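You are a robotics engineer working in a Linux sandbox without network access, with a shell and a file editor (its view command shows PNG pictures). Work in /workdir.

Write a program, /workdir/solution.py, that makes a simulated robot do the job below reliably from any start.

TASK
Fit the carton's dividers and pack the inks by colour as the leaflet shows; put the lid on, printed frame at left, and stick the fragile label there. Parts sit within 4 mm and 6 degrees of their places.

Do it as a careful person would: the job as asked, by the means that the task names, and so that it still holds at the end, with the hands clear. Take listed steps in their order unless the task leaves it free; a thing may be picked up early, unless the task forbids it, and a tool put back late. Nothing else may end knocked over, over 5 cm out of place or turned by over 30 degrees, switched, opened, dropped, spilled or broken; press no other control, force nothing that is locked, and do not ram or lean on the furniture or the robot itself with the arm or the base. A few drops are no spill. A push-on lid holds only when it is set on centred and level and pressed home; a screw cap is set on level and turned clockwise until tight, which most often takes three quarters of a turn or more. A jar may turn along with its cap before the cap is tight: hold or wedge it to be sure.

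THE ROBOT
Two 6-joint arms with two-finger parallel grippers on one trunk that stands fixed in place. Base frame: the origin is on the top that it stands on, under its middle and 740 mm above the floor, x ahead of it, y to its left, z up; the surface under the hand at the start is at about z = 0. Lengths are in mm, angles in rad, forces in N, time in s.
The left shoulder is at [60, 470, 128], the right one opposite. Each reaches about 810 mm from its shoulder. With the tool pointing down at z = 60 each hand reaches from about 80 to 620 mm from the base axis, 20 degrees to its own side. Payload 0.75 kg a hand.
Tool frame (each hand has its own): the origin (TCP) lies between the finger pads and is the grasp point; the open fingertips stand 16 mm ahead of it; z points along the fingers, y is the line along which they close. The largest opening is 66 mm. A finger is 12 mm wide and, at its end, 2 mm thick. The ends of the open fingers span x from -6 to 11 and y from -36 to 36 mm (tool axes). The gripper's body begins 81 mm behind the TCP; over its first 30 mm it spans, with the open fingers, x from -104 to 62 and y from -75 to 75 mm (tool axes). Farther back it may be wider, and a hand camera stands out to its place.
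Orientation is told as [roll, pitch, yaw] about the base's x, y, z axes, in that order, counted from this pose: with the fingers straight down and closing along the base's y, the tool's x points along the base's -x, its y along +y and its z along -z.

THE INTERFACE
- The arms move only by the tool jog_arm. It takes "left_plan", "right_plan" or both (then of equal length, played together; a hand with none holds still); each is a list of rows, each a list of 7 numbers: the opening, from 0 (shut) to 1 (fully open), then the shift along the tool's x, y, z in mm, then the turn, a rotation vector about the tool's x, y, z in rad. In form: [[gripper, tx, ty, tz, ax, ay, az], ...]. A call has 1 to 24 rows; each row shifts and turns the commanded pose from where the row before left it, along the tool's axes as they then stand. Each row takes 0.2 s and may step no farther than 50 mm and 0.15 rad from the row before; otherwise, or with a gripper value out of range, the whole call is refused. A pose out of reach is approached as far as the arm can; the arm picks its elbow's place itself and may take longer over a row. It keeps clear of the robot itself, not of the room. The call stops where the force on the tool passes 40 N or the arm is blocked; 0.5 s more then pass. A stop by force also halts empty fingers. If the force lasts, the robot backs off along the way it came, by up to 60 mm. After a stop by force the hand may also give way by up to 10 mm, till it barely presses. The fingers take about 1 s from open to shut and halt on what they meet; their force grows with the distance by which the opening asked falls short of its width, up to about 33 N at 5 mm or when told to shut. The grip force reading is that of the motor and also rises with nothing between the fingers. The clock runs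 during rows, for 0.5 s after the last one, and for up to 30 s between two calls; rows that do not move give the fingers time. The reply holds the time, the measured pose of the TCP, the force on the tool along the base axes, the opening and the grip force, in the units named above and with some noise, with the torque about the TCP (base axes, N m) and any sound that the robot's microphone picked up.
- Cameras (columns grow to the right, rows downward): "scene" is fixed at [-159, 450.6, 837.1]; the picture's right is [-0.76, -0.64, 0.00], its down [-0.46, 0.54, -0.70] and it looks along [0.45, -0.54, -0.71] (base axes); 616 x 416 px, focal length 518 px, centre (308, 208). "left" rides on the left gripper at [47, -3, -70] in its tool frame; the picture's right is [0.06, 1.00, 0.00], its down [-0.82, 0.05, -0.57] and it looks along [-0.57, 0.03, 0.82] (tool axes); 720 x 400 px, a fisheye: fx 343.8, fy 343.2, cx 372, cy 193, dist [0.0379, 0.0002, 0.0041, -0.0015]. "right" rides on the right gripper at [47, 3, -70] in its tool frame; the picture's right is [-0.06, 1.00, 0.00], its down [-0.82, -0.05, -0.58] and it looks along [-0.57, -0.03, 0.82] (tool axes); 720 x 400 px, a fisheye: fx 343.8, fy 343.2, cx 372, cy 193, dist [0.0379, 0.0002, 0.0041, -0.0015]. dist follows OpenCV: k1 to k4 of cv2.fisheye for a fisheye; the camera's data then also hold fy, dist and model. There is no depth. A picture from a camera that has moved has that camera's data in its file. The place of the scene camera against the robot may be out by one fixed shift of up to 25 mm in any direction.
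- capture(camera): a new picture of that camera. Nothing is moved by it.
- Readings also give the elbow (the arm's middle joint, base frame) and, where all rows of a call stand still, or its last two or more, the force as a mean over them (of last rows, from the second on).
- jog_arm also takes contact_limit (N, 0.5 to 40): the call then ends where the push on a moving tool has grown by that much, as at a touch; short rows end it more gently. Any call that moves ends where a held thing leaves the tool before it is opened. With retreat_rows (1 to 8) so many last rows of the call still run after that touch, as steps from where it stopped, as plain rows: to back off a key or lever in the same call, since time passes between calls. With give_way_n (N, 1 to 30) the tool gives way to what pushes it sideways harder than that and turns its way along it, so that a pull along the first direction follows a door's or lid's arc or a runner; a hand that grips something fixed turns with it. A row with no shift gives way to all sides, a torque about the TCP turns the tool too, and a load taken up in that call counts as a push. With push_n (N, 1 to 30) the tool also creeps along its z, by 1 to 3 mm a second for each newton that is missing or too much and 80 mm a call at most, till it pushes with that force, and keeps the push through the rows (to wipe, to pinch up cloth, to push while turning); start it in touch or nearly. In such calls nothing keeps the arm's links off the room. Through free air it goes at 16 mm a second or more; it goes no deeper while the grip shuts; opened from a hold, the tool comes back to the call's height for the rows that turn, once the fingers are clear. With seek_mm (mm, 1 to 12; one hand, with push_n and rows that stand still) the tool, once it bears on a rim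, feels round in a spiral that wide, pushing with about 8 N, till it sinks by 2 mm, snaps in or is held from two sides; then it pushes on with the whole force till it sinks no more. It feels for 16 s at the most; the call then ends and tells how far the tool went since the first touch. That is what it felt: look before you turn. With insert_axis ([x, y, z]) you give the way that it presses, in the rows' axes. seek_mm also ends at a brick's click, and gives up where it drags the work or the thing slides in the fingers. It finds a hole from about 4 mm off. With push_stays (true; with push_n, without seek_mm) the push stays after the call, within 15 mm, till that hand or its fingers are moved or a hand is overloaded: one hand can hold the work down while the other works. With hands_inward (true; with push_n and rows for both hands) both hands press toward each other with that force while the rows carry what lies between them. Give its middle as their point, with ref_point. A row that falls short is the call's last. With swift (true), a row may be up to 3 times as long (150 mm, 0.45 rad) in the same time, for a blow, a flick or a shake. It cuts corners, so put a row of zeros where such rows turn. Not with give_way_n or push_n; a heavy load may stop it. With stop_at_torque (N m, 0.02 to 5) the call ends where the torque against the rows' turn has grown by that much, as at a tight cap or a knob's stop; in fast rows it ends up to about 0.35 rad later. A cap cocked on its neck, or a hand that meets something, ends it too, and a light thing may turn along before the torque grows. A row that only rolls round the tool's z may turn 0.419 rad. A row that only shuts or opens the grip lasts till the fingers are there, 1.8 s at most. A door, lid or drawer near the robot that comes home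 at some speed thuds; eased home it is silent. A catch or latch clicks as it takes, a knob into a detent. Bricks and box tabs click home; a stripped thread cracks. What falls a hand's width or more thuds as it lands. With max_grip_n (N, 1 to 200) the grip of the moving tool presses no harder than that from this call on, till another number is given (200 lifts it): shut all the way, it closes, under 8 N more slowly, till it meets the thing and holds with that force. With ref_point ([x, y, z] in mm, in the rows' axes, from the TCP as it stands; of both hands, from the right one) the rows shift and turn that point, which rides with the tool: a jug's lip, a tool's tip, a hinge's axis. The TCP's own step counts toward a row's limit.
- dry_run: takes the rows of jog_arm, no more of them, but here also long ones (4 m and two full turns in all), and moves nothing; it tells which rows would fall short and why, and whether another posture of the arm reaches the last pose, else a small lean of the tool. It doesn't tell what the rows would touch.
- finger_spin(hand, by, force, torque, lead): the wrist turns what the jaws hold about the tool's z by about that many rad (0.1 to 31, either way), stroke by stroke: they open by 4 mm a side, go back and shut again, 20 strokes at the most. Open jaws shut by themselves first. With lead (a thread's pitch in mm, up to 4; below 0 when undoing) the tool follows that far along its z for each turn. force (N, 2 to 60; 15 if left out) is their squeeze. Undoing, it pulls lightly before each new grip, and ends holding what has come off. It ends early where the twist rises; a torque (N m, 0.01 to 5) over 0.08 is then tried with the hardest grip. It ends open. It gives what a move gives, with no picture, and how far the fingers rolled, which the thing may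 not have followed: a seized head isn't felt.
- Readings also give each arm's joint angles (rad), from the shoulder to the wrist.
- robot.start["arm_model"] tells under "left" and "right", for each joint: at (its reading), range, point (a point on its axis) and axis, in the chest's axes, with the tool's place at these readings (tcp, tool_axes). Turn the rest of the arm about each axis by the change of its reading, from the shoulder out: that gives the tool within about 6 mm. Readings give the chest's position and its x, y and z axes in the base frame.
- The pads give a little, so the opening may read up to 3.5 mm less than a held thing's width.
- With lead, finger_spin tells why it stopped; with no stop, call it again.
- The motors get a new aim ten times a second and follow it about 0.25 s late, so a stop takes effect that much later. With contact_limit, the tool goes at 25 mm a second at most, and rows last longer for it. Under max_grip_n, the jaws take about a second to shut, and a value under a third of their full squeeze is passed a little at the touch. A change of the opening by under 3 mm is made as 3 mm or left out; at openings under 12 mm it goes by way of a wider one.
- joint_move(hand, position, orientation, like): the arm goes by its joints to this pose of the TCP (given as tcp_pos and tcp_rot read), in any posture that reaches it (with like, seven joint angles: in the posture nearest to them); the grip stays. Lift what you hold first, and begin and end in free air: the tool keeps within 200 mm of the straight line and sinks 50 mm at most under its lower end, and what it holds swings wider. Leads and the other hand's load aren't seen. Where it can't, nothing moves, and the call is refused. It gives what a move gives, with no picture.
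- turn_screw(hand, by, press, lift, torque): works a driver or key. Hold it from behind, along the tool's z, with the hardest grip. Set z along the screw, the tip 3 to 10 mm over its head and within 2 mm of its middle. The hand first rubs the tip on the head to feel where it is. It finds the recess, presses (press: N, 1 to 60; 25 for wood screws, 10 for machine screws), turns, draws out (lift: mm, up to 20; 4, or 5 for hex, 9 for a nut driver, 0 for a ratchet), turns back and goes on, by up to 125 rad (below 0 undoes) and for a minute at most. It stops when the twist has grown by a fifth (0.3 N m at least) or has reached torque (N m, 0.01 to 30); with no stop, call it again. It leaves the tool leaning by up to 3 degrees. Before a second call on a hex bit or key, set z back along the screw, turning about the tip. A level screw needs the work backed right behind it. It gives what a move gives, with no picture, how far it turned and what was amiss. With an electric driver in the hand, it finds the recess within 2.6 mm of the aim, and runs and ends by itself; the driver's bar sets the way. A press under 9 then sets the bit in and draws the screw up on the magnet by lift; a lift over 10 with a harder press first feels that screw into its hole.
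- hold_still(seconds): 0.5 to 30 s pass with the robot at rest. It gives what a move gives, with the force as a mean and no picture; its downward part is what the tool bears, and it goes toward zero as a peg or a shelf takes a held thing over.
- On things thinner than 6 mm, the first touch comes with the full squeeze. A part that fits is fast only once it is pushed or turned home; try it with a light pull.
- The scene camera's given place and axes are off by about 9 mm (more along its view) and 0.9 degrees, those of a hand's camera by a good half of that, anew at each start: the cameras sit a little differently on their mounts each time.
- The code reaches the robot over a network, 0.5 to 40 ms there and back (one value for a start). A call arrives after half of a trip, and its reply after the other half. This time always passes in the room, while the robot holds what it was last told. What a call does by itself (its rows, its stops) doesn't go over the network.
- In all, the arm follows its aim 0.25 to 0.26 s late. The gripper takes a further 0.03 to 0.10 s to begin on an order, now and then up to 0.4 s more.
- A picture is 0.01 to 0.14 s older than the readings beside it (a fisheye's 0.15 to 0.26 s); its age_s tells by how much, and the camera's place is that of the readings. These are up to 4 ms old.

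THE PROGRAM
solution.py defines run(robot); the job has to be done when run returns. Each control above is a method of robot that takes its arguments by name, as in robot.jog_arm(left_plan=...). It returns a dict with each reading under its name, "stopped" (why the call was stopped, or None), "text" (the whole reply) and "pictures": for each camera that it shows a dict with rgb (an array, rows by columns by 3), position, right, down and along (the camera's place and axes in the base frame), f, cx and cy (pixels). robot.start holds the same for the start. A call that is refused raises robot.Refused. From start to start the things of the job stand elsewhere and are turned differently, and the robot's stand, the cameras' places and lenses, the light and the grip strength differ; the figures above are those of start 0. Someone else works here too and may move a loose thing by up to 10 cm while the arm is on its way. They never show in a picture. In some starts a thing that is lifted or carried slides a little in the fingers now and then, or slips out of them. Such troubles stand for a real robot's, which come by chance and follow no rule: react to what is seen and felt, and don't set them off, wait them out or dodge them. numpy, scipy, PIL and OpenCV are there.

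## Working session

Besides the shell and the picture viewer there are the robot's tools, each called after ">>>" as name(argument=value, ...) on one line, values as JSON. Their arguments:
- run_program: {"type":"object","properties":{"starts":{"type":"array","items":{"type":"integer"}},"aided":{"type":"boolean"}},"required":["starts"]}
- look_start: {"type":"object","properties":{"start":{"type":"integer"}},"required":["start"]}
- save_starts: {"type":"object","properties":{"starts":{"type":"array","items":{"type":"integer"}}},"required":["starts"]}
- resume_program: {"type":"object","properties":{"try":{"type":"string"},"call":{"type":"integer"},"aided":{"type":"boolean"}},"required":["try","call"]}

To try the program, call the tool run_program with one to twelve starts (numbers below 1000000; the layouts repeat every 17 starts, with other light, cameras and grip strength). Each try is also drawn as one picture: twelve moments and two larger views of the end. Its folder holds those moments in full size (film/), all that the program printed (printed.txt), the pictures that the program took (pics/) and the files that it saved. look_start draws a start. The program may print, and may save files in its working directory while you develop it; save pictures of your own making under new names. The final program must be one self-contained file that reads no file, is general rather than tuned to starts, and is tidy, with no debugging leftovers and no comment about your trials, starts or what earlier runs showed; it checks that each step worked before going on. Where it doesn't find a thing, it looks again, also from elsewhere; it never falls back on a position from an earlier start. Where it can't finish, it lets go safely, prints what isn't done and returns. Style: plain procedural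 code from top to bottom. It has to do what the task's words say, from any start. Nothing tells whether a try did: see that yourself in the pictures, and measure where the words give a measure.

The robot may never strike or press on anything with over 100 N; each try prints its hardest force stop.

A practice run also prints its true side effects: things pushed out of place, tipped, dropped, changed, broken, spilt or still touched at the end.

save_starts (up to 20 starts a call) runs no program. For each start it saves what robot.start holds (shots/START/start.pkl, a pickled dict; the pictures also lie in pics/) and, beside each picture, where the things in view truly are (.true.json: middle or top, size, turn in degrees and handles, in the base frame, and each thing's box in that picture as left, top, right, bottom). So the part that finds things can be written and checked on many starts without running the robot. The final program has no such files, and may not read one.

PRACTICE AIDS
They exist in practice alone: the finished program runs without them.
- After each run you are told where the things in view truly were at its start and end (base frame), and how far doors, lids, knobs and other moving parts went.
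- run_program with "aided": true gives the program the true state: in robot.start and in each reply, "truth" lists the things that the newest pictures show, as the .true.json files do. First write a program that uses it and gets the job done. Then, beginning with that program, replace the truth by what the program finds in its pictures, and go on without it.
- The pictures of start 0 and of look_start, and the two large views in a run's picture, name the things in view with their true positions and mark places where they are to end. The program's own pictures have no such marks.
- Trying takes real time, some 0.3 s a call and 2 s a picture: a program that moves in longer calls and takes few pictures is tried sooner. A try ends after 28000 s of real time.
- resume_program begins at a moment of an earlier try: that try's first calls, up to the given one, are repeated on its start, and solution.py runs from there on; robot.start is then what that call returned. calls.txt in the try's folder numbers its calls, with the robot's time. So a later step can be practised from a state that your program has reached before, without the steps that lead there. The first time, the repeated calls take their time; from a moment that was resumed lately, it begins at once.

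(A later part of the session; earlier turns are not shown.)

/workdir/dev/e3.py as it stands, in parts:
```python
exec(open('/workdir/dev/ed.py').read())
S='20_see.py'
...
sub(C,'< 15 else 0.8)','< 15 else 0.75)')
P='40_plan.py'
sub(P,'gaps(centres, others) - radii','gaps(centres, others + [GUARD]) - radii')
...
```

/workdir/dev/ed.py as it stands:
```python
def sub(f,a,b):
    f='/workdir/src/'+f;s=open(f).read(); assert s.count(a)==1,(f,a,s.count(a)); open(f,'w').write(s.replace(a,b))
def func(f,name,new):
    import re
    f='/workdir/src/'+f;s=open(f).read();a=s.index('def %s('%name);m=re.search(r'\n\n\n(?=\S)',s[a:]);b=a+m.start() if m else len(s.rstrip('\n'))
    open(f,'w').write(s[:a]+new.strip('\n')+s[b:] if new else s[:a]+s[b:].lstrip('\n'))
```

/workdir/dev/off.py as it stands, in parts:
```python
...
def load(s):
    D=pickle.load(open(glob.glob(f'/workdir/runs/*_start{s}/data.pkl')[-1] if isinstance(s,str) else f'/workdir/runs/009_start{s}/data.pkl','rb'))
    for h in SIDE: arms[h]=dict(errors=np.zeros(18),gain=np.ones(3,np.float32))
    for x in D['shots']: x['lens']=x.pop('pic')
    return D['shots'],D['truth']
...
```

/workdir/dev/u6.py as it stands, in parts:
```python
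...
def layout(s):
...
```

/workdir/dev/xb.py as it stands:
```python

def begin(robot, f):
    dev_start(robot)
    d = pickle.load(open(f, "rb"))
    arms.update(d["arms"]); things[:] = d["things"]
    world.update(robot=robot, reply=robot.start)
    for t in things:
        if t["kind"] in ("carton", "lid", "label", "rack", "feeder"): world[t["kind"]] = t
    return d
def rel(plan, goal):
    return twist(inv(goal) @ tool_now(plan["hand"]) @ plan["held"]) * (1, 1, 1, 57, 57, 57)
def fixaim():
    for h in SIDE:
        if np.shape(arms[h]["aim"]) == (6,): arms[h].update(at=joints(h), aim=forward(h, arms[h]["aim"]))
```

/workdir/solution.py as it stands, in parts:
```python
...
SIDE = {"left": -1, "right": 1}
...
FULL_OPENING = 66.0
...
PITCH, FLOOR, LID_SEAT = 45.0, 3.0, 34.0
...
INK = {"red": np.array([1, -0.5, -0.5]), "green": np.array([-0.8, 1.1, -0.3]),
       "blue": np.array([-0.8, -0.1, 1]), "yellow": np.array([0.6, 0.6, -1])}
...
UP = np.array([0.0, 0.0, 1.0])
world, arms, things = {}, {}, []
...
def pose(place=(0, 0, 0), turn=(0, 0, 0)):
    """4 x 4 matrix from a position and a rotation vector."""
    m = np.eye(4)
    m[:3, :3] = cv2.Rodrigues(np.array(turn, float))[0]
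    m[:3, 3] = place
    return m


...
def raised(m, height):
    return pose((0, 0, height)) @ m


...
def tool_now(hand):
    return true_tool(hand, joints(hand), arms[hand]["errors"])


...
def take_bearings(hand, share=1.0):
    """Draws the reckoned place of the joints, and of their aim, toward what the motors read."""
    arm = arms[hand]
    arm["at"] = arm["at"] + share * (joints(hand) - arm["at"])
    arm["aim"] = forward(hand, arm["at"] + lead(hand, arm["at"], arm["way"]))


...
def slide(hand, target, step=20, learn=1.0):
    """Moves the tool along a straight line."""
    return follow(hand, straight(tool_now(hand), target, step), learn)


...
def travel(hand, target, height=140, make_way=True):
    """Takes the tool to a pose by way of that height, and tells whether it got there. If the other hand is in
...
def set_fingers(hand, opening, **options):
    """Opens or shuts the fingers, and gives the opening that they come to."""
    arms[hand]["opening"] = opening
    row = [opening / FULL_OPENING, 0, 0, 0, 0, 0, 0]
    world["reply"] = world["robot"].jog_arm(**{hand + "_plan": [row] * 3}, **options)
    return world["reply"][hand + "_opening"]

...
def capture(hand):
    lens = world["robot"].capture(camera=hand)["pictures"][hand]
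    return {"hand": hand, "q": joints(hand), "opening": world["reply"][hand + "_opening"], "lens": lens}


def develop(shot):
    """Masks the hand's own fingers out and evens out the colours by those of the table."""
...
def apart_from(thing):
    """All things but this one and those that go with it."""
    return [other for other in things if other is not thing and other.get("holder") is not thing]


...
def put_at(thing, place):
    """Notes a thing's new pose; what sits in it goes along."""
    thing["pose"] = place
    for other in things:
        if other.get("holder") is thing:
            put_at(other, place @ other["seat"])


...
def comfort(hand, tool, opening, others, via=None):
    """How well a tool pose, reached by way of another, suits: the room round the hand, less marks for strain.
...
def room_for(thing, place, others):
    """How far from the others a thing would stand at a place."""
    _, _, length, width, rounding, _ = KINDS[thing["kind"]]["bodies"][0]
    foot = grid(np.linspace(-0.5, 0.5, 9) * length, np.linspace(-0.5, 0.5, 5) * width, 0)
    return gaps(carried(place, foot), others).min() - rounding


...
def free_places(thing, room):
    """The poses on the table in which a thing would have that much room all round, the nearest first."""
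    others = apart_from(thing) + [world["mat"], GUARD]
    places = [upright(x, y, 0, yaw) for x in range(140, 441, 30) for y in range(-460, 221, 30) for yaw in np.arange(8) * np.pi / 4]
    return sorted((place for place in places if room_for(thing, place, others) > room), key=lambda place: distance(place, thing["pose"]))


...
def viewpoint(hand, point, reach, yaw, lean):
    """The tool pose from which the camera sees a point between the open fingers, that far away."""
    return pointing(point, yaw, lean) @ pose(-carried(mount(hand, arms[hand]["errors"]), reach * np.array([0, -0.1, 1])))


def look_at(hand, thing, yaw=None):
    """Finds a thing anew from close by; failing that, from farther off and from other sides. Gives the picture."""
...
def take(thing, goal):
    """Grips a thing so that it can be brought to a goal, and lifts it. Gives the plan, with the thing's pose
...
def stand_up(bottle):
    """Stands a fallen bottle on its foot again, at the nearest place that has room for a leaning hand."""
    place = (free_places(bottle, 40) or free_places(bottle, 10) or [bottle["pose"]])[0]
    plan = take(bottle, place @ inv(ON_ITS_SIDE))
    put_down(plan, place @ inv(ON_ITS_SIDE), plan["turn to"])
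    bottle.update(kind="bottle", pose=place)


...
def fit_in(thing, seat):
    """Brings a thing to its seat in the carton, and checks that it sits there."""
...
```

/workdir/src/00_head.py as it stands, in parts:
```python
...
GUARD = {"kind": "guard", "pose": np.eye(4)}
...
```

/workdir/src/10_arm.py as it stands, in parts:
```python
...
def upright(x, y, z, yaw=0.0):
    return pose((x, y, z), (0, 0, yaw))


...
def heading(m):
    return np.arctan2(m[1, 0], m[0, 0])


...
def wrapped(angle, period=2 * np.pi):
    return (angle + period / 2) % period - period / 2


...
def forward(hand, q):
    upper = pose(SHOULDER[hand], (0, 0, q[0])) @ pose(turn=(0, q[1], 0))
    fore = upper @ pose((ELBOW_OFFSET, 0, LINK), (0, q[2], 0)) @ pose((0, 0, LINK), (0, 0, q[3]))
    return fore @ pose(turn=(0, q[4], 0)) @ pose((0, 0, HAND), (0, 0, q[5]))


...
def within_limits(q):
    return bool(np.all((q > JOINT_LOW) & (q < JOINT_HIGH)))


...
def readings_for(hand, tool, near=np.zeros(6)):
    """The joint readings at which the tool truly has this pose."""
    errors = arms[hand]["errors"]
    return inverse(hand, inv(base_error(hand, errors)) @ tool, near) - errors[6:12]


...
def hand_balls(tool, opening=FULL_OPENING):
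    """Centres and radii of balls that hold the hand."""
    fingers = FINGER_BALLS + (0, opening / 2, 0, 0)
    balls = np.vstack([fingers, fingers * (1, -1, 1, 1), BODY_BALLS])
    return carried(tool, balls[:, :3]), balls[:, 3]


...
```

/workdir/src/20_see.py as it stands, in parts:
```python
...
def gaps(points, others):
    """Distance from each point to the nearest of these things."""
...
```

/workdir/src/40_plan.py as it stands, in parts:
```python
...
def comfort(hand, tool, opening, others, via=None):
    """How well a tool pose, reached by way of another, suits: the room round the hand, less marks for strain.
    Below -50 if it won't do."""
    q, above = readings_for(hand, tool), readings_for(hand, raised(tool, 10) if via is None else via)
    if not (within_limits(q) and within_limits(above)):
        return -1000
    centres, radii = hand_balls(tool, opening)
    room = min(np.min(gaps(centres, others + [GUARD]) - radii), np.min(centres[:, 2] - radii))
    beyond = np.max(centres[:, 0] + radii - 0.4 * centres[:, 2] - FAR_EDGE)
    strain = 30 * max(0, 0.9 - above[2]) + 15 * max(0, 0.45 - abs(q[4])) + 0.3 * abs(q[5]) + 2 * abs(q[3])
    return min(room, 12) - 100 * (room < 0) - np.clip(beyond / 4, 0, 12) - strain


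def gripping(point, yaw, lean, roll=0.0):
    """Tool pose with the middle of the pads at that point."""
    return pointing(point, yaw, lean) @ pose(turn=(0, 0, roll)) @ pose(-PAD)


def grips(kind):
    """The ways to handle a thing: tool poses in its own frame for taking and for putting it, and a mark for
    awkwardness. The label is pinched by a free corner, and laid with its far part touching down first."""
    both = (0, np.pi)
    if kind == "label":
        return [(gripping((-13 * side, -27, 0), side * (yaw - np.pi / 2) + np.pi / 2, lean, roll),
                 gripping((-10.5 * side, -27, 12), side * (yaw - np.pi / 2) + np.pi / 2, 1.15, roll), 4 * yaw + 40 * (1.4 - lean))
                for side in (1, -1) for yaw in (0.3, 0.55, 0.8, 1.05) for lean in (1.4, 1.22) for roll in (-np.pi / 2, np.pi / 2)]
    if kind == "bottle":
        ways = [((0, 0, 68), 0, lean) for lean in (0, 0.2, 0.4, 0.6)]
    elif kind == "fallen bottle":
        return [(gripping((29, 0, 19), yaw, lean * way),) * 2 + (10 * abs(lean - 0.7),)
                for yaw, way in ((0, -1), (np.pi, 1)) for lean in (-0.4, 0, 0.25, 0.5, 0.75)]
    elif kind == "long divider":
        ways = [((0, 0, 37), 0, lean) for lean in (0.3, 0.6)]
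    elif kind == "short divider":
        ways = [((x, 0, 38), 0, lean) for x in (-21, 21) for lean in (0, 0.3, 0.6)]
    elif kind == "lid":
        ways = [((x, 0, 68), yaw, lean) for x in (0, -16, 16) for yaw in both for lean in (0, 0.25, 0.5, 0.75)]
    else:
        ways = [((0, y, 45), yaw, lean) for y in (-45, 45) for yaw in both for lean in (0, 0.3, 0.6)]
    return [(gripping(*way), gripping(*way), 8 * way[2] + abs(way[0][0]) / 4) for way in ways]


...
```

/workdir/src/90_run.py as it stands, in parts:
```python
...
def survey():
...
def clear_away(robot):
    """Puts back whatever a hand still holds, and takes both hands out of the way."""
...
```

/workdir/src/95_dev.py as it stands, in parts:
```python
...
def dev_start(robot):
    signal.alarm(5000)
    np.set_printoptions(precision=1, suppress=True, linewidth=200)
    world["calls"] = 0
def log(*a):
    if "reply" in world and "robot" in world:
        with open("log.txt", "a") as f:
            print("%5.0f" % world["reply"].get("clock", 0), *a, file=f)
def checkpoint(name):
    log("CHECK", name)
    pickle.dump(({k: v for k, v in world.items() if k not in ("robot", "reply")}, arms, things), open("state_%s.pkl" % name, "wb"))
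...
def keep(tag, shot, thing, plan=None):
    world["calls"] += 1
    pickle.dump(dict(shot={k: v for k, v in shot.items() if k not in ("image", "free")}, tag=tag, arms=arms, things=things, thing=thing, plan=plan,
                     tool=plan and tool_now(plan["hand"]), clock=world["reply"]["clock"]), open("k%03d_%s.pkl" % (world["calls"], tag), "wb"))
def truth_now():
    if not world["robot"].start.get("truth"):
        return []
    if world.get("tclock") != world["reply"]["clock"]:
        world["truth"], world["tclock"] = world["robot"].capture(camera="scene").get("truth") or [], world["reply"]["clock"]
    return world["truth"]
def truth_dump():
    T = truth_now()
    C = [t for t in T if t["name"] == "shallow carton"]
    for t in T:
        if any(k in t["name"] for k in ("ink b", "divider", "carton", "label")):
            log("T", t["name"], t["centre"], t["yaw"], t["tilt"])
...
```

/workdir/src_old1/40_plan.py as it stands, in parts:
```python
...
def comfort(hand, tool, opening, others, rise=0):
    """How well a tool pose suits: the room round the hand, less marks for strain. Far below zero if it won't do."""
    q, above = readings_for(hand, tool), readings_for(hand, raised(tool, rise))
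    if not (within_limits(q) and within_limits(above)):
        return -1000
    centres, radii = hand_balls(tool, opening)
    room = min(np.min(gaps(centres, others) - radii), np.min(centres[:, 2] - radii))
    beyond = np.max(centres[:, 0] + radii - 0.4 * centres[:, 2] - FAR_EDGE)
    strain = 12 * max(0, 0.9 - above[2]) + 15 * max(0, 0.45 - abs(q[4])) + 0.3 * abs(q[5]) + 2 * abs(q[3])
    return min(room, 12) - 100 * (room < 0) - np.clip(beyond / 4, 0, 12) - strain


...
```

```bash
cd /workdir && cat > dev/u8.py <<'E'
import sys
__name__='x';exec(open('/workdir/dev/u6.py').read())
layout(13)
t=[t for t in things if t['kind']=='bottle' and norm(t['pose'][:2,3]-(102,-345))<5][0]
others=[o for o in things if o is not t]
R=[]
for lean in (-.6,-.4,-.2,0,.2,.4,.6,.8):
  for k in range(18):
    tool=t['pose']@upright(0,0,0,k*np.pi/9)@gripping((0,0,68),0,lean)
    q=readings_for('right',tool)
    if not within_limits(q): continue
    c,r=hand_balls(tool,47)
    g=gaps(c,[GUARD])-r
    R.append((g.min(),g.argmin(),np.min(gaps(c,others)-r),lean,np.degrees(heading(tool)+np.pi),q))
np.set_printoptions(precision=2,suppress=True)
for x in sorted(R,key=lambda x:-x[0])[:25]: print('%.0f ball %d room %.0f lean %.1f yaw %.0f'%x[:5],x[5])
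import pickle
M=pickle.load(open('runs/027_start30/map.pkl','rb'))
B=[m for m in M if m[0]=='base']
print(len(B), sum(m[3] is None for m in B))
for m in B:
    tool=forward('right',m[2][-1]);p=tool[:3,3];rr=norm(p[:2]-(60,-470));az=np.arctan2(p[1]+470,p[0]-60)
    if abs(p[2]-76)<2 and 115<rr<150:
        n=len(m[2]);zs=None if m[3] is None else forward('right',m[2][min(m[3]-1,n-1)])[2,3]
        print('r %.0f az %.2f relyaw %.0f lean %.1f'%(rr,az,np.degrees(wrapped(heading(tool)+np.pi-az)),np.arccos(-tool[2,2])),zs and round(zs),m[4] and m[4][-22:])
E
python3 dev/u8.py
```

```text
7 ball 1 room -1 lean -0.2 yaw 76 [ 1.27 -0.47  2.57 -0.01  1.24 -0.05]
7 ball 0 room 17 lean -0.4 yaw 76 [ 1.28 -0.29  2.48 -0.02  1.35 -0.04]
6 ball 0 room 10 lean -0.6 yaw 76 [ 1.28 -0.12  2.4  -0.02  1.46 -0.03]
2 ball 3 room -20 lean 0.0 yaw 76 [ 1.25 -0.67  2.67  0.    1.14 -0.08]
2 ball 6 room 16 lean -0.4 yaw 56 [ 1.14 -0.3   2.49  0.07  1.35  0.14]
1 ball 6 room 7 lean -0.6 yaw 56 [ 1.12 -0.13  2.41  0.08  1.46  0.11]
1 ball 7 room 0 lean -0.2 yaw 56 [ 1.18 -0.48  2.57  0.04  1.24  0.18]
-2 ball 0 room 19 lean -0.4 yaw 96 [ 1.41 -0.31  2.5  -0.1   1.34 -0.22]
-2 ball 0 room 18 lean -0.6 yaw 96 [ 1.45 -0.14  2.42 -0.13  1.45 -0.17]
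-2 ball 2 room -30 lean 0.2 yaw 76 [ 1.21 -0.87  2.76  0.03  1.05 -0.12]
-3 ball 8 room 19 lean 0.4 yaw 276 [ 1.41 -0.33  2.51 -0.11  1.35  2.92]
-3 ball 8 room -18 lean 0.0 yaw 56 [ 1.24 -0.67  2.67 -0.    1.14  0.26]
-4 ball 2 room 3 lean -0.2 yaw 96 [ 1.35 -0.49  2.58 -0.07  1.24 -0.3 ]
-4 ball 0 room 2 lean 0.8 yaw 216 [ 0.92 -0.01  2.38  0.21  1.55 -2.94]
-5 ball 2 room 13 lean 0.6 yaw 216 [ 0.96 -0.18  2.45  0.19  1.45 -2.89]
-5 ball 7 room 14 lean -0.6 yaw 36 [ 0.95 -0.16  2.44  0.18  1.44  0.25]
-7 ball 7 room 22 lean -0.4 yaw 36 [ 1.01 -0.33  2.51  0.15  1.33  0.32]
-7 ball 7 room 27 lean 0.8 yaw 296 [ 1.66 -0.03  2.4  -0.26  1.54  2.89]
-7 ball 2 room 27 lean -0.6 yaw 116 [ 1.62 -0.18  2.46 -0.23  1.42 -0.31]
-7 ball 2 room -30 lean 0.4 yaw 76 [ 1.13 -1.1   2.86  0.09  0.99 -0.23]
-8 ball 8 room -0 lean 0.2 yaw 276 [ 1.34 -0.51  2.59 -0.07  1.25  2.84]
-8 ball 2 room -17 lean 0.0 yaw 236 [ 1.25 -0.69  2.68  0.    1.15 -2.87]
-9 ball 2 room -13 lean 0.0 yaw 96 [ 1.25 -0.67  2.67  0.    1.14 -0.42]
-9 ball 8 room -30 lean 0.2 yaw 56 [ 1.36 -0.86  2.76 -0.08  1.06  0.41]
-10 ball 2 room 22 lean 0.4 yaw 216 [ 1.02 -0.35  2.52  0.15  1.34 -2.81]
365 230
r 142 az 0.12 relyaw -39 lean 0.6 104  meet the robot's body
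r 128 az 1.13 relyaw 108 lean 0.2 94  meet the robot's body
r 128 az 1.32 relyaw -26 lean 0.0 85  meet the robot's body
r 142 az 1.46 relyaw 105 lean 0.4 81  meet the robot's body
r 142 az 0.27 relyaw -31 lean 0.4 None None
r 131 az 0.05 relyaw 25 lean 0.2 85  meet the robot's body
r 149 az -0.42 relyaw -108 lean 0.0 94  meet the robot's body
r 138 az 0.88 relyaw -49 lean 0.2 96  meet the robot's body
r 149 az -0.56 relyaw -45 lean 0.6 90  meet the robot's body
r 144 az 1.12 relyaw 82 lean 0.0 85  meet the robot's body
r 130 az -0.56 relyaw -53 lean 0.6 113  meet the robot's body
r 125 az 1.20 relyaw 98 lean 0.0 99  meet the robot's body
r 119 az -0.52 relyaw 55 lean 0.4 101  meet the robot's body
r 117 az -0.49 relyaw 42 lean nan 99  meet the robot's body
r 125 az 0.83 relyaw 113 lean 0.2 96  meet the robot's body
r 148 az -0.15 relyaw 49 lean 0.2 None None
r 147 az 1.27 relyaw -150 lean 0.2 None None
r 135 az 0.32 relyaw -137 lean 0.6 96  meet the robot's body
r 144 az 0.97 relyaw 20 lean 0.2 None None
r 121 az 0.22 relyaw -167 lean 0.0 85  meet the robot's body
r 148 az 1.07 relyaw -112 lean 0.6 None None
r 127 az 1.46 relyaw -123 lean 0.6 104  meet the robot's body
r 137 az 0.89 relyaw 95 lean 0.4 96  meet the robot's body
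r 116 az 1.15 relyaw -143 lean 0.0 101  meet the robot's body
r 150 az -0.10 relyaw 10 lean nan None None
r 136 az 1.60 relyaw -13 lean 0.2 None None
r 129 az 1.25 relyaw 26 lean 0.0 81  meet the robot's body
r 133 az 1.24 relyaw 149 lean 0.2 76  meet the robot's body
r 122 az -0.04 relyaw -133 lean 0.2 94  meet the robot's body
r 147 az 0.09 relyaw 61 lean 0.4 86  meet the robot's body
r 132 az -0.15 relyaw 16 lean 0.6 86  meet the robot's body
r 129 az -0.37 relyaw 78 lean 0.6 99  meet the robot's body
r 129 az 1.30 relyaw -25 lean 0.0 81  meet the robot's body
r 121 az 1.59 relyaw 61 lean 0.2 104  meet the robot's body
r 123 az -0.02 relyaw 146 lean 0.6 99  meet the robot's body
r 137 az -0.46 relyaw -45 lean 0.6 113  meet the robot's body
r 122 az 0.24 relyaw 10 lean nan 94  meet the robot's body
r 149 az 1.05 relyaw 99 lean 0.4 81  meet the robot's body
r 116 az 1.13 relyaw 61 lean 0.2 104  meet the robot's body
r 137 az 0.36 relyaw 143 lean 0.6 90  meet the robot's body
r 145 az 1.30 relyaw 9 lean 0.6 81  meet the robot's body
r 123 az -0.49 relyaw 1 lean 0.4 81  meet the robot's body
r 126 az 0.09 relyaw -11 lean 0.2 81  meet the robot's body
r 141 az 0.92 relyaw -15 lean 0.6 76  meet the robot's body
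r 115 az 0.93 relyaw -24 lean 0.6 136  meet the robot's body
r 149 az 0.22 relyaw -131 lean 0.2 None None
r 119 az 0.67 relyaw 167 lean 0.0 94  meet the robot's body
r 137 az -0.41 relyaw 28 lean 0.2 81  meet the robot's body
r 123 az 0.39 relyaw 14 lean 0.0 96  meet the robot's body
r 130 az 0.97 relyaw 25 lean 0.2 None None
r 140 az -0.14 relyaw 32 lean 0.0 None None
r 141 az -0.48 relyaw 146 lean 0.2 96  meet the robot's body
r 116 az 0.07 relyaw -101 lean 0.4 101  meet the robot's body
r 121 az 0.80 relyaw -24 lean 0.2 96  meet the robot's body/workdir/dev/u8.py:25: RuntimeWarning: invalid value encountered in arccos
  print('r %.0f az %.2f relyaw %.0f lean %.1f'%(rr,az,np.degrees(wrapped(heading(tool)+np.pi-az)),np.arccos(-tool[2,2])),zs and round(zs),m[4] and m[4][-22:])
```

```bash
cd /workdir && cat > dev/e4.py <<'E'
exec(open('/workdir/dev/ed.py').read())
sub('40_plan.py','''    room = min(np.min(gaps(centres, others + [GUARD]) - radii), np.min(centres[:, 2] - radii))
''','''    room = min(np.min(gaps(centres, others) - radii), np.min(centres[:, 2] - radii))
    cramped = max(0, 6 - np.min(gaps(centres, [GUARD]) - radii))
''')
sub('40_plan.py','np.clip(beyond / 4, 0, 12) - strain','np.clip(beyond / 4, 0, 12) - 2.5 * cramped - strain')
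sub('40_plan.py','for lean in (0, 0.2, 0.4, 0.6)]','for lean in (-0.4, 0, 0.2, 0.4, 0.6)]')
sub('40_plan.py','8 * way[2] + abs','8 * abs(way[2]) + abs')
E
python3 dev/e4.py && python3 dev/u6.py
```

```text
0 [265.  55.] 3s l23/0.0 l17/0.3 l16/0.0 l16/0.0 l18/0.0 | rrrlrrrr r15/0.6 | l14/0.3 r5/1.4 az 2.59
1 [280. -15.] 4s r23/0.0 l17/0.3 l2/0.3 l16/0.0 l18/0.0 | rrrrrrrr r18/0.4 | l21/0.3 l2/1.4 az 1.05
2 [265. -35.] 3s r24/0.0 l17/0.3 r-5/0.6 l12/0.0 l18/0.0 | rrrrrrrr r20/0.2 | l16/0.3 r6/1.4 az 2.59
3 [265. -15.] 3s r24/0.0 l17/0.3 l3/0.3 l16/0.0 l18/0.0 | rrrlrlrr l20/0.2 | l18/0.3 r5/1.4 az 2.59
4 [265. -25.] 3s r24/0.0 l17/0.3 l-0/0.3 l15/0.0 l18/0.0 | rrrlrlrr r21/0.2 | l21/0.3 l3/1.4 az 0.30
5 [ 265. -115.] 3s r24/0.0 l17/0.3 r-5/0.6 r0/0.3 r8/0.3 | rrrrrrrr r23/0.0 | NONE l11/0.0 [440. 200.] 2s l17/0.5 l2/1.4 az 0.30
6 [265.  55.] 4s l24/0.0 l17/0.3 l16/0.0 l16/0.0 l18/0.0 | rllrrrrl r15/0.6 | l24/0.0 r3/1.4 az 2.59
7 [260. -25.] 4s l23/0.0 l17/0.3 l-0/0.3 l16/0.0 l18/0.0 | rrrrrrrr r19/0.2 | l21/0.3 l2/1.4 az 0.30
8 [280. -15.] 3s r24/0.0 l17/0.3 l2/0.3 l16/0.0 l18/0.0 | rrrrrrrr r18/0.4 | l21/0.3 l-2/1.4 az 0.30
9 [265. -15.] 3s r23/0.0 l17/0.3 l3/0.3 l16/0.0 l18/0.0 | rrrrrrrr r18/0.4 | l19/0.3 l7/1.4 az 0.55
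10 [265. -15.] 4s r24/0.0 l17/0.3 l3/0.3 l16/0.0 l18/0.0 | rrrrrrrr r18/0.4 | l21/0.3 l-1/1.4 az 0.30
11 [265.  35.] 4s r23/0.0 l17/0.3 l16/0.0 l16/0.0 l18/0.0 | rrrrrrrr r15/0.6 | l23/0.0 r5/1.4 az 2.59
12 [265. -25.] 3s r24/0.0 l17/0.3 l-0/0.3 l15/0.0 l18/0.0 | rrrrrrrr r19/0.2 | l11/0.0 l8/1.4 az 0.55
13 [265. -35.] 3s r23/0.0 l17/0.3 r-5/0.6 l12/0.0 l18/0.0 | rrrrrrrr r18/0.4 | NONE l19/0.3 [440. 200.] 2s l15/0.0 r5/1.4 az 2.59
14 [265.  75.] 3s l23/0.0 l16/0.3 l16/0.0 l16/0.0 l18/0.0 | rrlrrlrl r13/0.6 | l23/0.0 r3/1.4 az 2.59
15 [265.  55.] 4s l23/0.0 l17/0.3 l16/0.0 l16/0.0 l18/0.0 | rrrlrrll r18/0.4 | l24/0.0 r3/1.4 az 2.59
16 [245.  35.] 3s l23/0.0 l17/0.3 l16/0.0 l16/0.0 l18/0.0 | rrrrrrrl r16/0.4 | l24/0.0 r5/1.4 az 2.59
```

```bash
cd /workdir && ls shots/13/pics shots/5/pics && python3 - <<'E'
import json,glob
for s in range(17):
    T={}
    for f in glob.glob(f'/workdir/shots/{s}/pics/*.true.json'):
        for t in json.load(open(f))['things']: T[t['name'],tuple(t['centre'])]=t
    print(s,[(t['name'],t['centre'],t['size'],t['yaw']) for t in T.values() if not any(k in t['name'] for k in('ink b','divider','carton','label'))], [(t['centre'][:2],t['yaw']) for t in T.values() if t['name'] in('carton lid','long divider','fragile label')])
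E
```

```text
shots/13/pics:
000_left.json
000_left.png
000_left.true.json
000_right.json
000_right.png
000_right.true.json
000_scene.json
000_scene.png
000_scene.true.json

shots/5/pics:
000_left.json
000_left.png
000_left.true.json
000_right.json
000_right.png
000_right.true.json
000_scene.json
000_scene.png
000_scene.true.json
0 [('corner post', [515.0, 472.0, 50.0], [24.0, 24.0, 100.0], -90.0)] [([372.0, 235.0], -90.0), ([585.0, 292.0], -162.0), ([442.0, -12.0], -86.0)]
1 [] [([372.0, 235.0], -90.0), ([515.0, 334.0], 109.0), ([434.0, 69.0], -110.0)]
2 [('foam corner', [415.0, 463.0, 15.0], [56.0, 96.0, 30.0], -90.0)] [([372.0, 135.0], -90.0), ([586.0, 238.0], -29.0), ([448.0, -122.0], -89.0)]
3 [] [([372.0, 185.0], -90.0), ([555.0, 230.0], -98.0), ([444.0, -133.0], -82.0)]
4 [] [([372.0, 285.0], -90.0), ([467.0, 335.0], -91.0), ([430.0, 12.0], -92.0)]
5 [('corner post', [515.0, 438.0, 50.0], [24.0, 24.0, 100.0], -90.0)] [([372.0, 135.0], -90.0), ([543.0, 136.0], 158.0), ([428.0, -73.0], -89.0)]
6 [] [([372.0, 285.0], -90.0), ([467.0, 273.0], -87.0), ([430.0, -6.0], -86.0)]
7 [] [([322.0, 285.0], -90.0), ([488.0, 373.0], 27.0), ([400.0, 10.0], -90.0)]
8 [] [([372.0, 285.0], -90.0), ([466.0, 303.0], -98.0), ([415.0, 12.0], -92.0)]
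9 [] [([372.0, 285.0], -90.0), ([569.0, 391.0], -13.0), ([443.0, 48.0], -95.0)]
10 [] [([372.0, 285.0], -90.0), ([497.0, 378.0], -82.0), ([450.0, 10.0], -90.0)]
11 [('corner post', [515.0, 472.0, 50.0], [24.0, 24.0, 100.0], -90.0)] [([372.0, 235.0], -90.0), ([472.0, 246.0], 100.0), ([450.0, -40.0], -90.0)]
12 [] [([372.0, 285.0], -90.0), ([572.0, 364.0], 137.0), ([438.0, 74.0], -82.0)]
13 [('foam corner', [415.0, 463.0, 15.0], [56.0, 96.0, 30.0], -90.0)] [([372.0, 135.0], -90.0), ([569.0, 191.0], -165.0), ([443.0, -251.0], -87.0)]
14 [] [([372.0, 285.0], -90.0), ([462.0, 333.0], -95.0), ([420.0, 9.0], -88.0)]
15 [] [([372.0, 285.0], -90.0), ([491.0, 376.0], -68.0), ([445.0, -11.0], -87.0)]
16 [] [([322.0, 235.0], -90.0), ([470.0, 283.0], 11.0), ([400.0, -40.0], -90.0)]
```

View /workdir/shots/13/pics/000_scene.png

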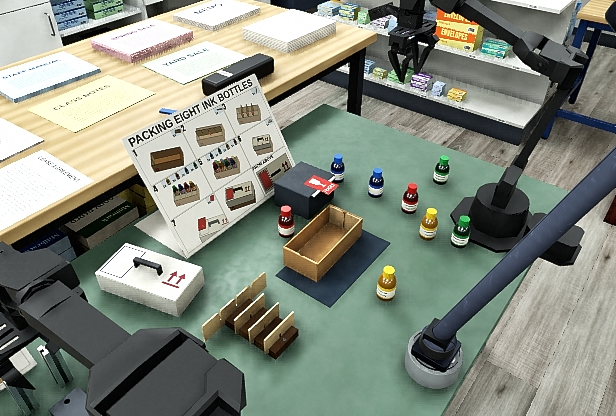

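```bash
cd /workdir && sed -n '/SLIPPED/,$p' runs/024_start19/log.txt | head -40; grep -n "" runs/024_start19/calls.txt | awk -F: '{print}' | sed -n '335,380p' | cut -c1-150; ls runs/024_start19 | tail -20
```

```text
  525 SLIPPED blue ink [ 494.3 -415.   102.5] [ 502.9 -443.4    0. ]
  525 T shallow carton [281.0, -37.0, 30.0] -90.0 0
  525 T long divider [280.0, -38.0, 30.0] -90.0 0
  525 T short divider [281.0, -82.0, 30.0] 0.0 2
  525 T short divider [281.0, -37.0, 30.0] 1.0 1
  525 T short divider [281.0, 7.0, 30.0] 1.0 0
  525 T red ink bottle [305.0, -58.0, 46.0] -121.0 0
  525 T yellow ink bottle [303.0, -105.0, 46.0] -109.0 0
  525 T green ink bottle [359.0, -421.0, 39.0] -98.0 0
  525 T blue ink bottle [523.0, -386.0, 19.0] -20.0 90
  525 T green ink bottle [305.0, 32.0, 46.0] 53.0 0
  525 T blue ink bottle [301.0, -14.0, 46.0] 122.0 0
  525 T red ink bottle [129.0, -315.0, 39.0] -104.0 0
  525 T yellow ink bottle [148.0, -130.0, 39.0] 62.0 0
  525 T carton lid [586.0, 238.0, 38.0] -29.0 0
  525 T fragile label [448.0, -121.0, 75.0] -89.0 0
  528       refresh blue ink 0.23 0.23 moved 8.4
  530       refresh blue ink 0.27 0.50 moved 40.1
  535       refresh blue ink 0.03 0.43 moved 30.9
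  542       refresh blue ink 0.00 0.40 moved 73.1
  549       refresh blue ink 0.03 0.03 moved 0.2
  549 STUCK lost sight of the blue ink
  557 T shallow carton [281.0, -37.0, 30.0] -90.0 0
  557 T long divider [280.0, -38.0, 30.0] -90.0 0
  557 T short divider [281.0, -82.0, 30.0] 0.0 2
  557 T short divider [281.0, -37.0, 30.0] 1.0 1
  557 T short divider [281.0, 7.0, 30.0] 1.0 0
  557 T red ink bottle [305.0, -58.0, 46.0] -121.0 0
  557 T yellow ink bottle [303.0, -105.0, 46.0] -109.0 0
  557 T green ink bottle [359.0, -421.0, 39.0] -98.0 0
  557 T blue ink bottle [523.0, -386.0, 19.0] -20.0 90
  557 T green ink bottle [305.0, 32.0, 46.0] 53.0 0
  557 T blue ink bottle [301.0, -14.0, 46.0] 122.0 0
  557 T red ink bottle [129.0, -315.0, 39.0] -104.0 0
  557 T yellow ink bottle [148.0, -130.0, 39.0] 62.0 0
  557 T carton lid [586.0, 238.0, 38.0] -29.0 0
  557 T fragile label [448.0, -121.0, 75.0] -89.0 0
335:335 509.4 s jog_arm
336:336 509.4 s capture
337:337 509.6 s capture
338:338 513.8 s jog_arm
339:339 513.8 s capture
340:340 515.8 s jog_arm
341:341 515.8 s capture
342:342 517.2 s jog_arm
343:343 518.5 s jog_arm
344:344 520.1 s jog_arm
345:345 522.0 s jog_arm
346:346 523.1 s jog_arm
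347:347 524.7 s jog_arm
348:348 524.7 s capture
349:349 526.5 s jog_arm
350:350 528.1 s jog_arm
351:351 528.1 s capture
352:352 530.4 s jog_arm
353:353 530.4 s capture
354:354 534.8 s jog_arm
355:355 534.8 s capture
356:356 540.3 s jog_arm
357:357 541.8 s jog_arm
358:358 541.8 s capture
359:359 547.3 s jog_arm
360:360 548.6 s jog_arm
361:361 548.7 s capture
362:362 553.1 s jog_arm
363:363 556.9 s jog_arm
364:364 556.9 s capture
k043_look.pkl
k044_seated.pkl
k045_look.pkl
k046_hover.pkl
k047_watch.pkl
k048_look.pkl
k049_seated.pkl
k050_look.pkl
k051_hover.pkl
k052_look.pkl
k053_look.pkl
k054_look.pkl
k055_look.pkl
k056_look.pkl
log.txt
pics
printed.txt
solution.py
state_dividers.pkl
state_survey.pkl
```

```bash
cd /workdir && cat > dev/x11.py <<'E'

def run(robot):
    d = begin(robot, "/workdir/runs/024_start19/k052_look.pkl")
    world["mat"] = pickle.load(open("/workdir/runs/024_start19/state_dividers.pkl", "rb"))[0]["mat"]
    for h in SIDE:
        arms[h]["holds"] = None
        take_bearings(h)
    thing = d["thing"]
    try:
        look_at("right", thing)
        log("kind", thing["kind"], thing["pose"][:3, 3])
        fit_in(thing, upright(1.5 * PITCH, -0.5 * PITCH, FLOOR))
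    except (Stuck, Slipped) as e:
        log("STUCK", e)
    clear_away(robot)
    truth_dump()
E
cat src/[0-8]*.py src/90_run.py src/95_dev.py dev/xb.py dev/x11.py > solution.py
```

```text
(no output)
```

>>> resume_program(try="024_start19", call=351, aided=true)

```text
start 19: the program ran to its end; ended at 609 s after 51 calls; force stops 0; side effects: none; picture: runs/028_start19/film.png
truly, at the start (base frame, mm): shallow carton middle [307.0, -188.0, 31.0], turned -165.0 degrees; long divider middle [372.0, 135.0, 29.0], turned -90.0 degrees; short divider middle [334.0, 135.0, 29.0], turned -90.0 degrees; short divider middle [296.0, 135.0, 29.0], turned -90.0 degrees; short divider middle [258.0, 135.0, 29.0], turned -90.0 degrees; red ink bottle middle [288.0, -421.0, 39.0], turned -151.0 degrees; yellow ink bottle middle [246.0, -500.0, 39.0], turned -158.0 degrees; green ink bottle middle [359.0, -421.0, 39.0], turned -98.0 degrees; blue ink bottle middle [506.0, -436.0, 39.0], turned 61.0 degrees; green ink bottle middle [507.0, -237.0, 39.0], turned 24.0 degrees; blue ink bottle middle [324.0, -343.0, 39.0], turned 92.0 degrees; red ink bottle middle [129.0, -315.0, 39.0], turned -104.0 degrees; yellow ink bottle middle [148.0, -130.0, 39.0], turned 62.0 degrees; carton lid middle [586.0, 238.0, 38.0], turned -29.0 degrees; fragile label middle [448.0, -121.0, 75.0], turned -89.0 degrees; corner post middle [515.0, 438.0, 50.0], turned -90.0 degrees
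truly, at the end (base frame, mm): shallow carton middle [281.0, -37.0, 30.0], turned -90.0 degrees; long divider middle [281.0, -37.0, 30.0], turned -90.0 degrees; short divider middle [281.0, -82.0, 30.0], turned 0.0 degrees; short divider middle [281.0, -37.0, 30.0], turned 1.0 degrees; short divider middle [281.0, 8.0, 30.0], turned 1.0 degrees; red ink bottle middle [305.0, -58.0, 46.0], turned -121.0 degrees; yellow ink bottle middle [303.0, -104.0, 46.0], turned -109.0 degrees; green ink bottle middle [359.0, -421.0, 39.0], turned -98.0 degrees; blue ink bottle middle [259.0, -106.0, 46.0], turned -107.0 degrees; green ink bottle middle [305.0, 32.0, 46.0], turned 53.0 degrees; blue ink bottle middle [301.0, -14.0, 46.0], turned 122.0 degrees; red ink bottle middle [129.0, -315.0, 39.0], turned -104.0 degrees; yellow ink bottle middle [148.0, -130.0, 39.0], turned 62.0 degrees; carton lid middle [586.0, 238.0, 38.0], turned -29.0 degrees; fragile label middle [448.0, -121.0, 75.0], turned -89.0 degrees; desk clock middle [295.0, 372.0, 38.0], turned -180.0 degrees
```

```bash
cd /workdir && cat runs/028_start19/log.txt | grep -v " T "; ls runs/028_start19 runs/028_start19/film
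```

```text
  530       refresh blue ink 0.30 0.30 moved 9.7
  530       refresh blue ink 0.19 0.78 moved 79.2
  530 kind fallen bottle [ 520.4 -393.3    0. ]
  536       refresh blue ink 0.81 0.81 moved 0.4
  540       hover blue ink ('0.78 1.00', array([ 1.3, -0. , -0. ]))
  545 take blue ink right mark 15 lean 0.5 21.8 [ 0.4  0.  -0.1]
  559       e0 [-0.6  0.   0.4]
  562    lower end [ 0.  -0.2] height -0.9
  570       refresh blue ink 1.00 1.00 moved 2.0
  572       hover blue ink ('1.00 1.00', array([ 0. , -0. ,  0.1]))
  578 take blue ink right mark 23 lean 0.0 22.1 [ 0.6 -0.6  0.6]
  583       refresh carton 0.78 0.78 moved 0.6
  583     over true-est [0.8 0.7 0.6] yaw 0 tilt 1 | carton [-1.7  4.5 -0.5]
  587       e0 [-1.5  0.1 -0.7]
  595    lower end [0.2 0.7] height 0.4
  600       refresh carton 0.83 0.83 moved 0.9
  600       seated 0.97 [-0.1 -1.2 -0.1  0.7  0.1  0. ]
  600     done true-est [ 1.  -1.7  1.5] yaw 0 tilt 0 | carton [-2.4  4.  -0.5]
runs/028_start19:
calls.txt
film
film.png
k001_look.pkl
k002_look.pkl
k003_hover.pkl
k004_look.pkl
k005_hover.pkl
k006_watch.pkl
k007_look.pkl
k008_seated.pkl
log.txt
pics
printed.txt
solution.py

runs/028_start19/film:
00_0s.png
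01_23s.png
02_57s.png
03_106s.png
04_136s.png
05_170s.png
06_225s.png
07_283s.png
08_353s.png
09_440s.png
10_576s.png
11_609s.png
```

View /workdir/runs/028_start19/film.png

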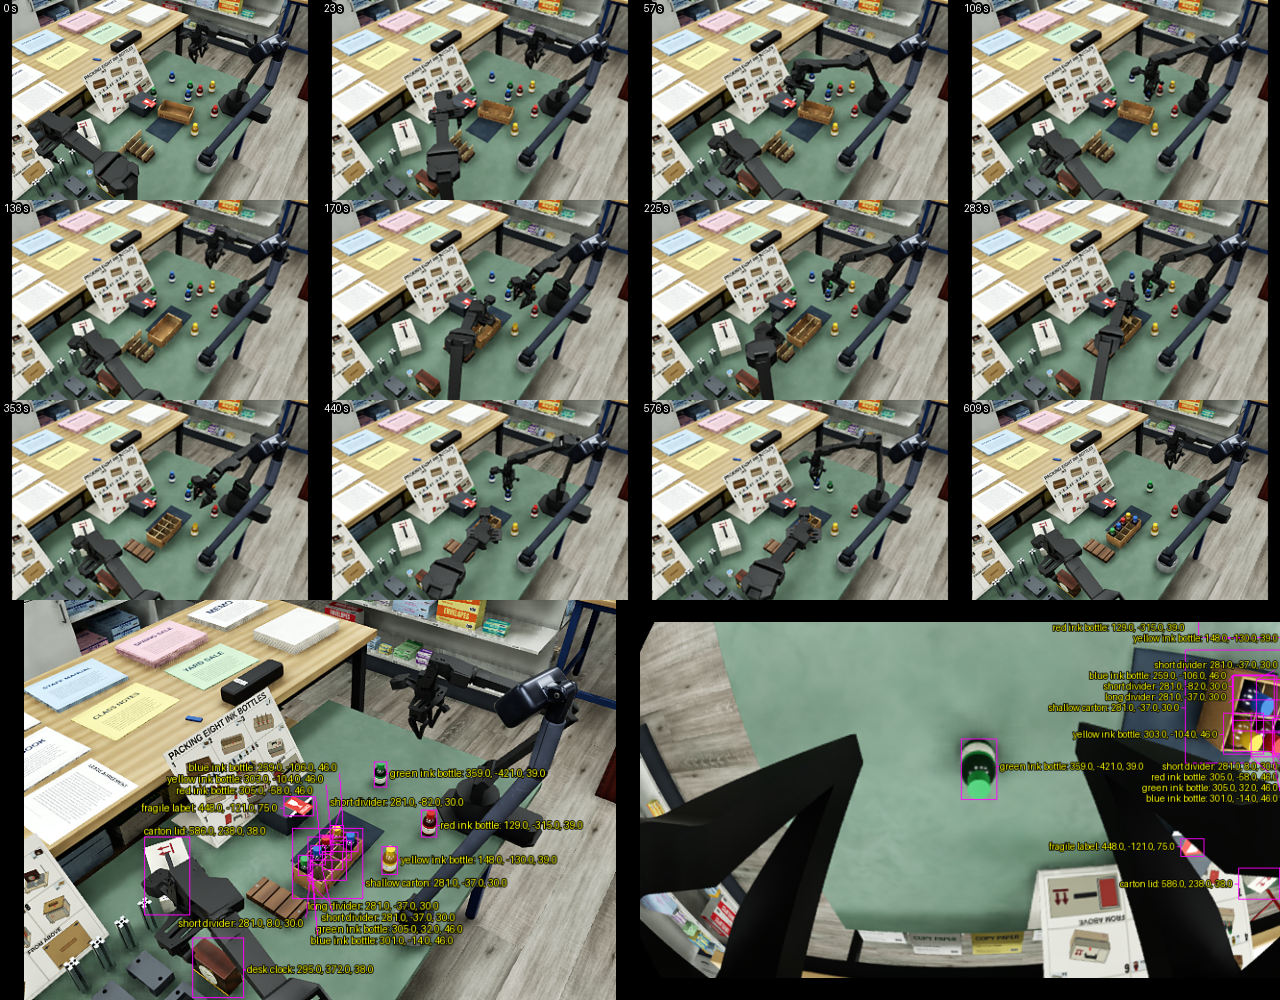

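```bash
cd /workdir && cat > dev/x12.py <<'E'

def run(robot):
    dev_start(robot)
    world.update(robot=robot, reply=robot.start)
    for hand in SIDE:
        arms[hand] = {"errors": np.zeros(18), "gain": np.float32(1), "opening": FULL_OPENING, "holds": None, "at": np.zeros(6), "way": np.zeros(6)}
        take_bearings(hand)
    clear_away(robot); survey(); checkpoint("survey")
    rng = np.random.default_rng(int(abs(world["carton"]["pose"][0, 3]) * 100))
    for colour in INK:
        thing = max((t for t in things if t["kind"] == "bottle" and t["colour"] == colour), key=lambda t: room_for(t, t["pose"], apart_from(t) + [GUARD]) - max(0, t["pose"][0, 3] - 430))
        try:
            plan = take(thing, thing["pose"]); hand = plan["hand"]
            place = (free_places(thing, 60) or free_places(thing, 30))[0]
            for _ in range(20):
                yaw = rng.uniform(-3.14, 3.14)
                goal = upright(*place[:2, 3], 16, yaw) @ pose((-25, 0, 0), (0, 0.7, 0))
                if comfort(hand, goal @ inv(plan["held"]), 40, apart_from(thing), raised(goal, 60) @ inv(plan["held"])) > -10: break
            travel(hand, raised(goal, 60) @ inv(plan["held"]), 172); slide(hand, goal @ inv(plan["held"]))
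            set_fingers(hand, 66); arms[hand]["holds"] = None
            slide(hand, raised(tool_now(hand), 40)); put_at(thing, place)
            log("DROPPED", colour, place[:2, 3], yaw)
            for t in truth_now():
                if colour in t["name"]: log("T", t["name"], t["centre"], t["yaw"], t["tilt"])
            for k in range(5):
                post = viewpoint(hand, place[:3, 3] + UP * 30, rng.choice([160, 200, 290]), rng.uniform(-2.2, 2.2), rng.choice([0, 0, .25]))
                if comfort(hand, post, 66, things) > -50 and travel(hand, post):
                    shot = develop(capture(hand)); shot["truth"] = truth_now(); keep("fallen", shot, thing)
            look_at(hand, thing)
            log("kind", thing["kind"], thing["pose"][:3, 3])
            if thing["kind"] == "fallen bottle":
                stand_up(thing); look_at(hand, thing)
            log("END", colour, thing["kind"], [(t["centre"], t["tilt"]) for t in truth_now() if colour in t["name"]])
        except (Stuck, Slipped) as e:
            log("STUCK", e); clear_away(robot)
    clear_away(robot)
E
cat src/[0-8]*.py src/90_run.py src/95_dev.py dev/x12.py > solution.py
```

```text
(no output)
```

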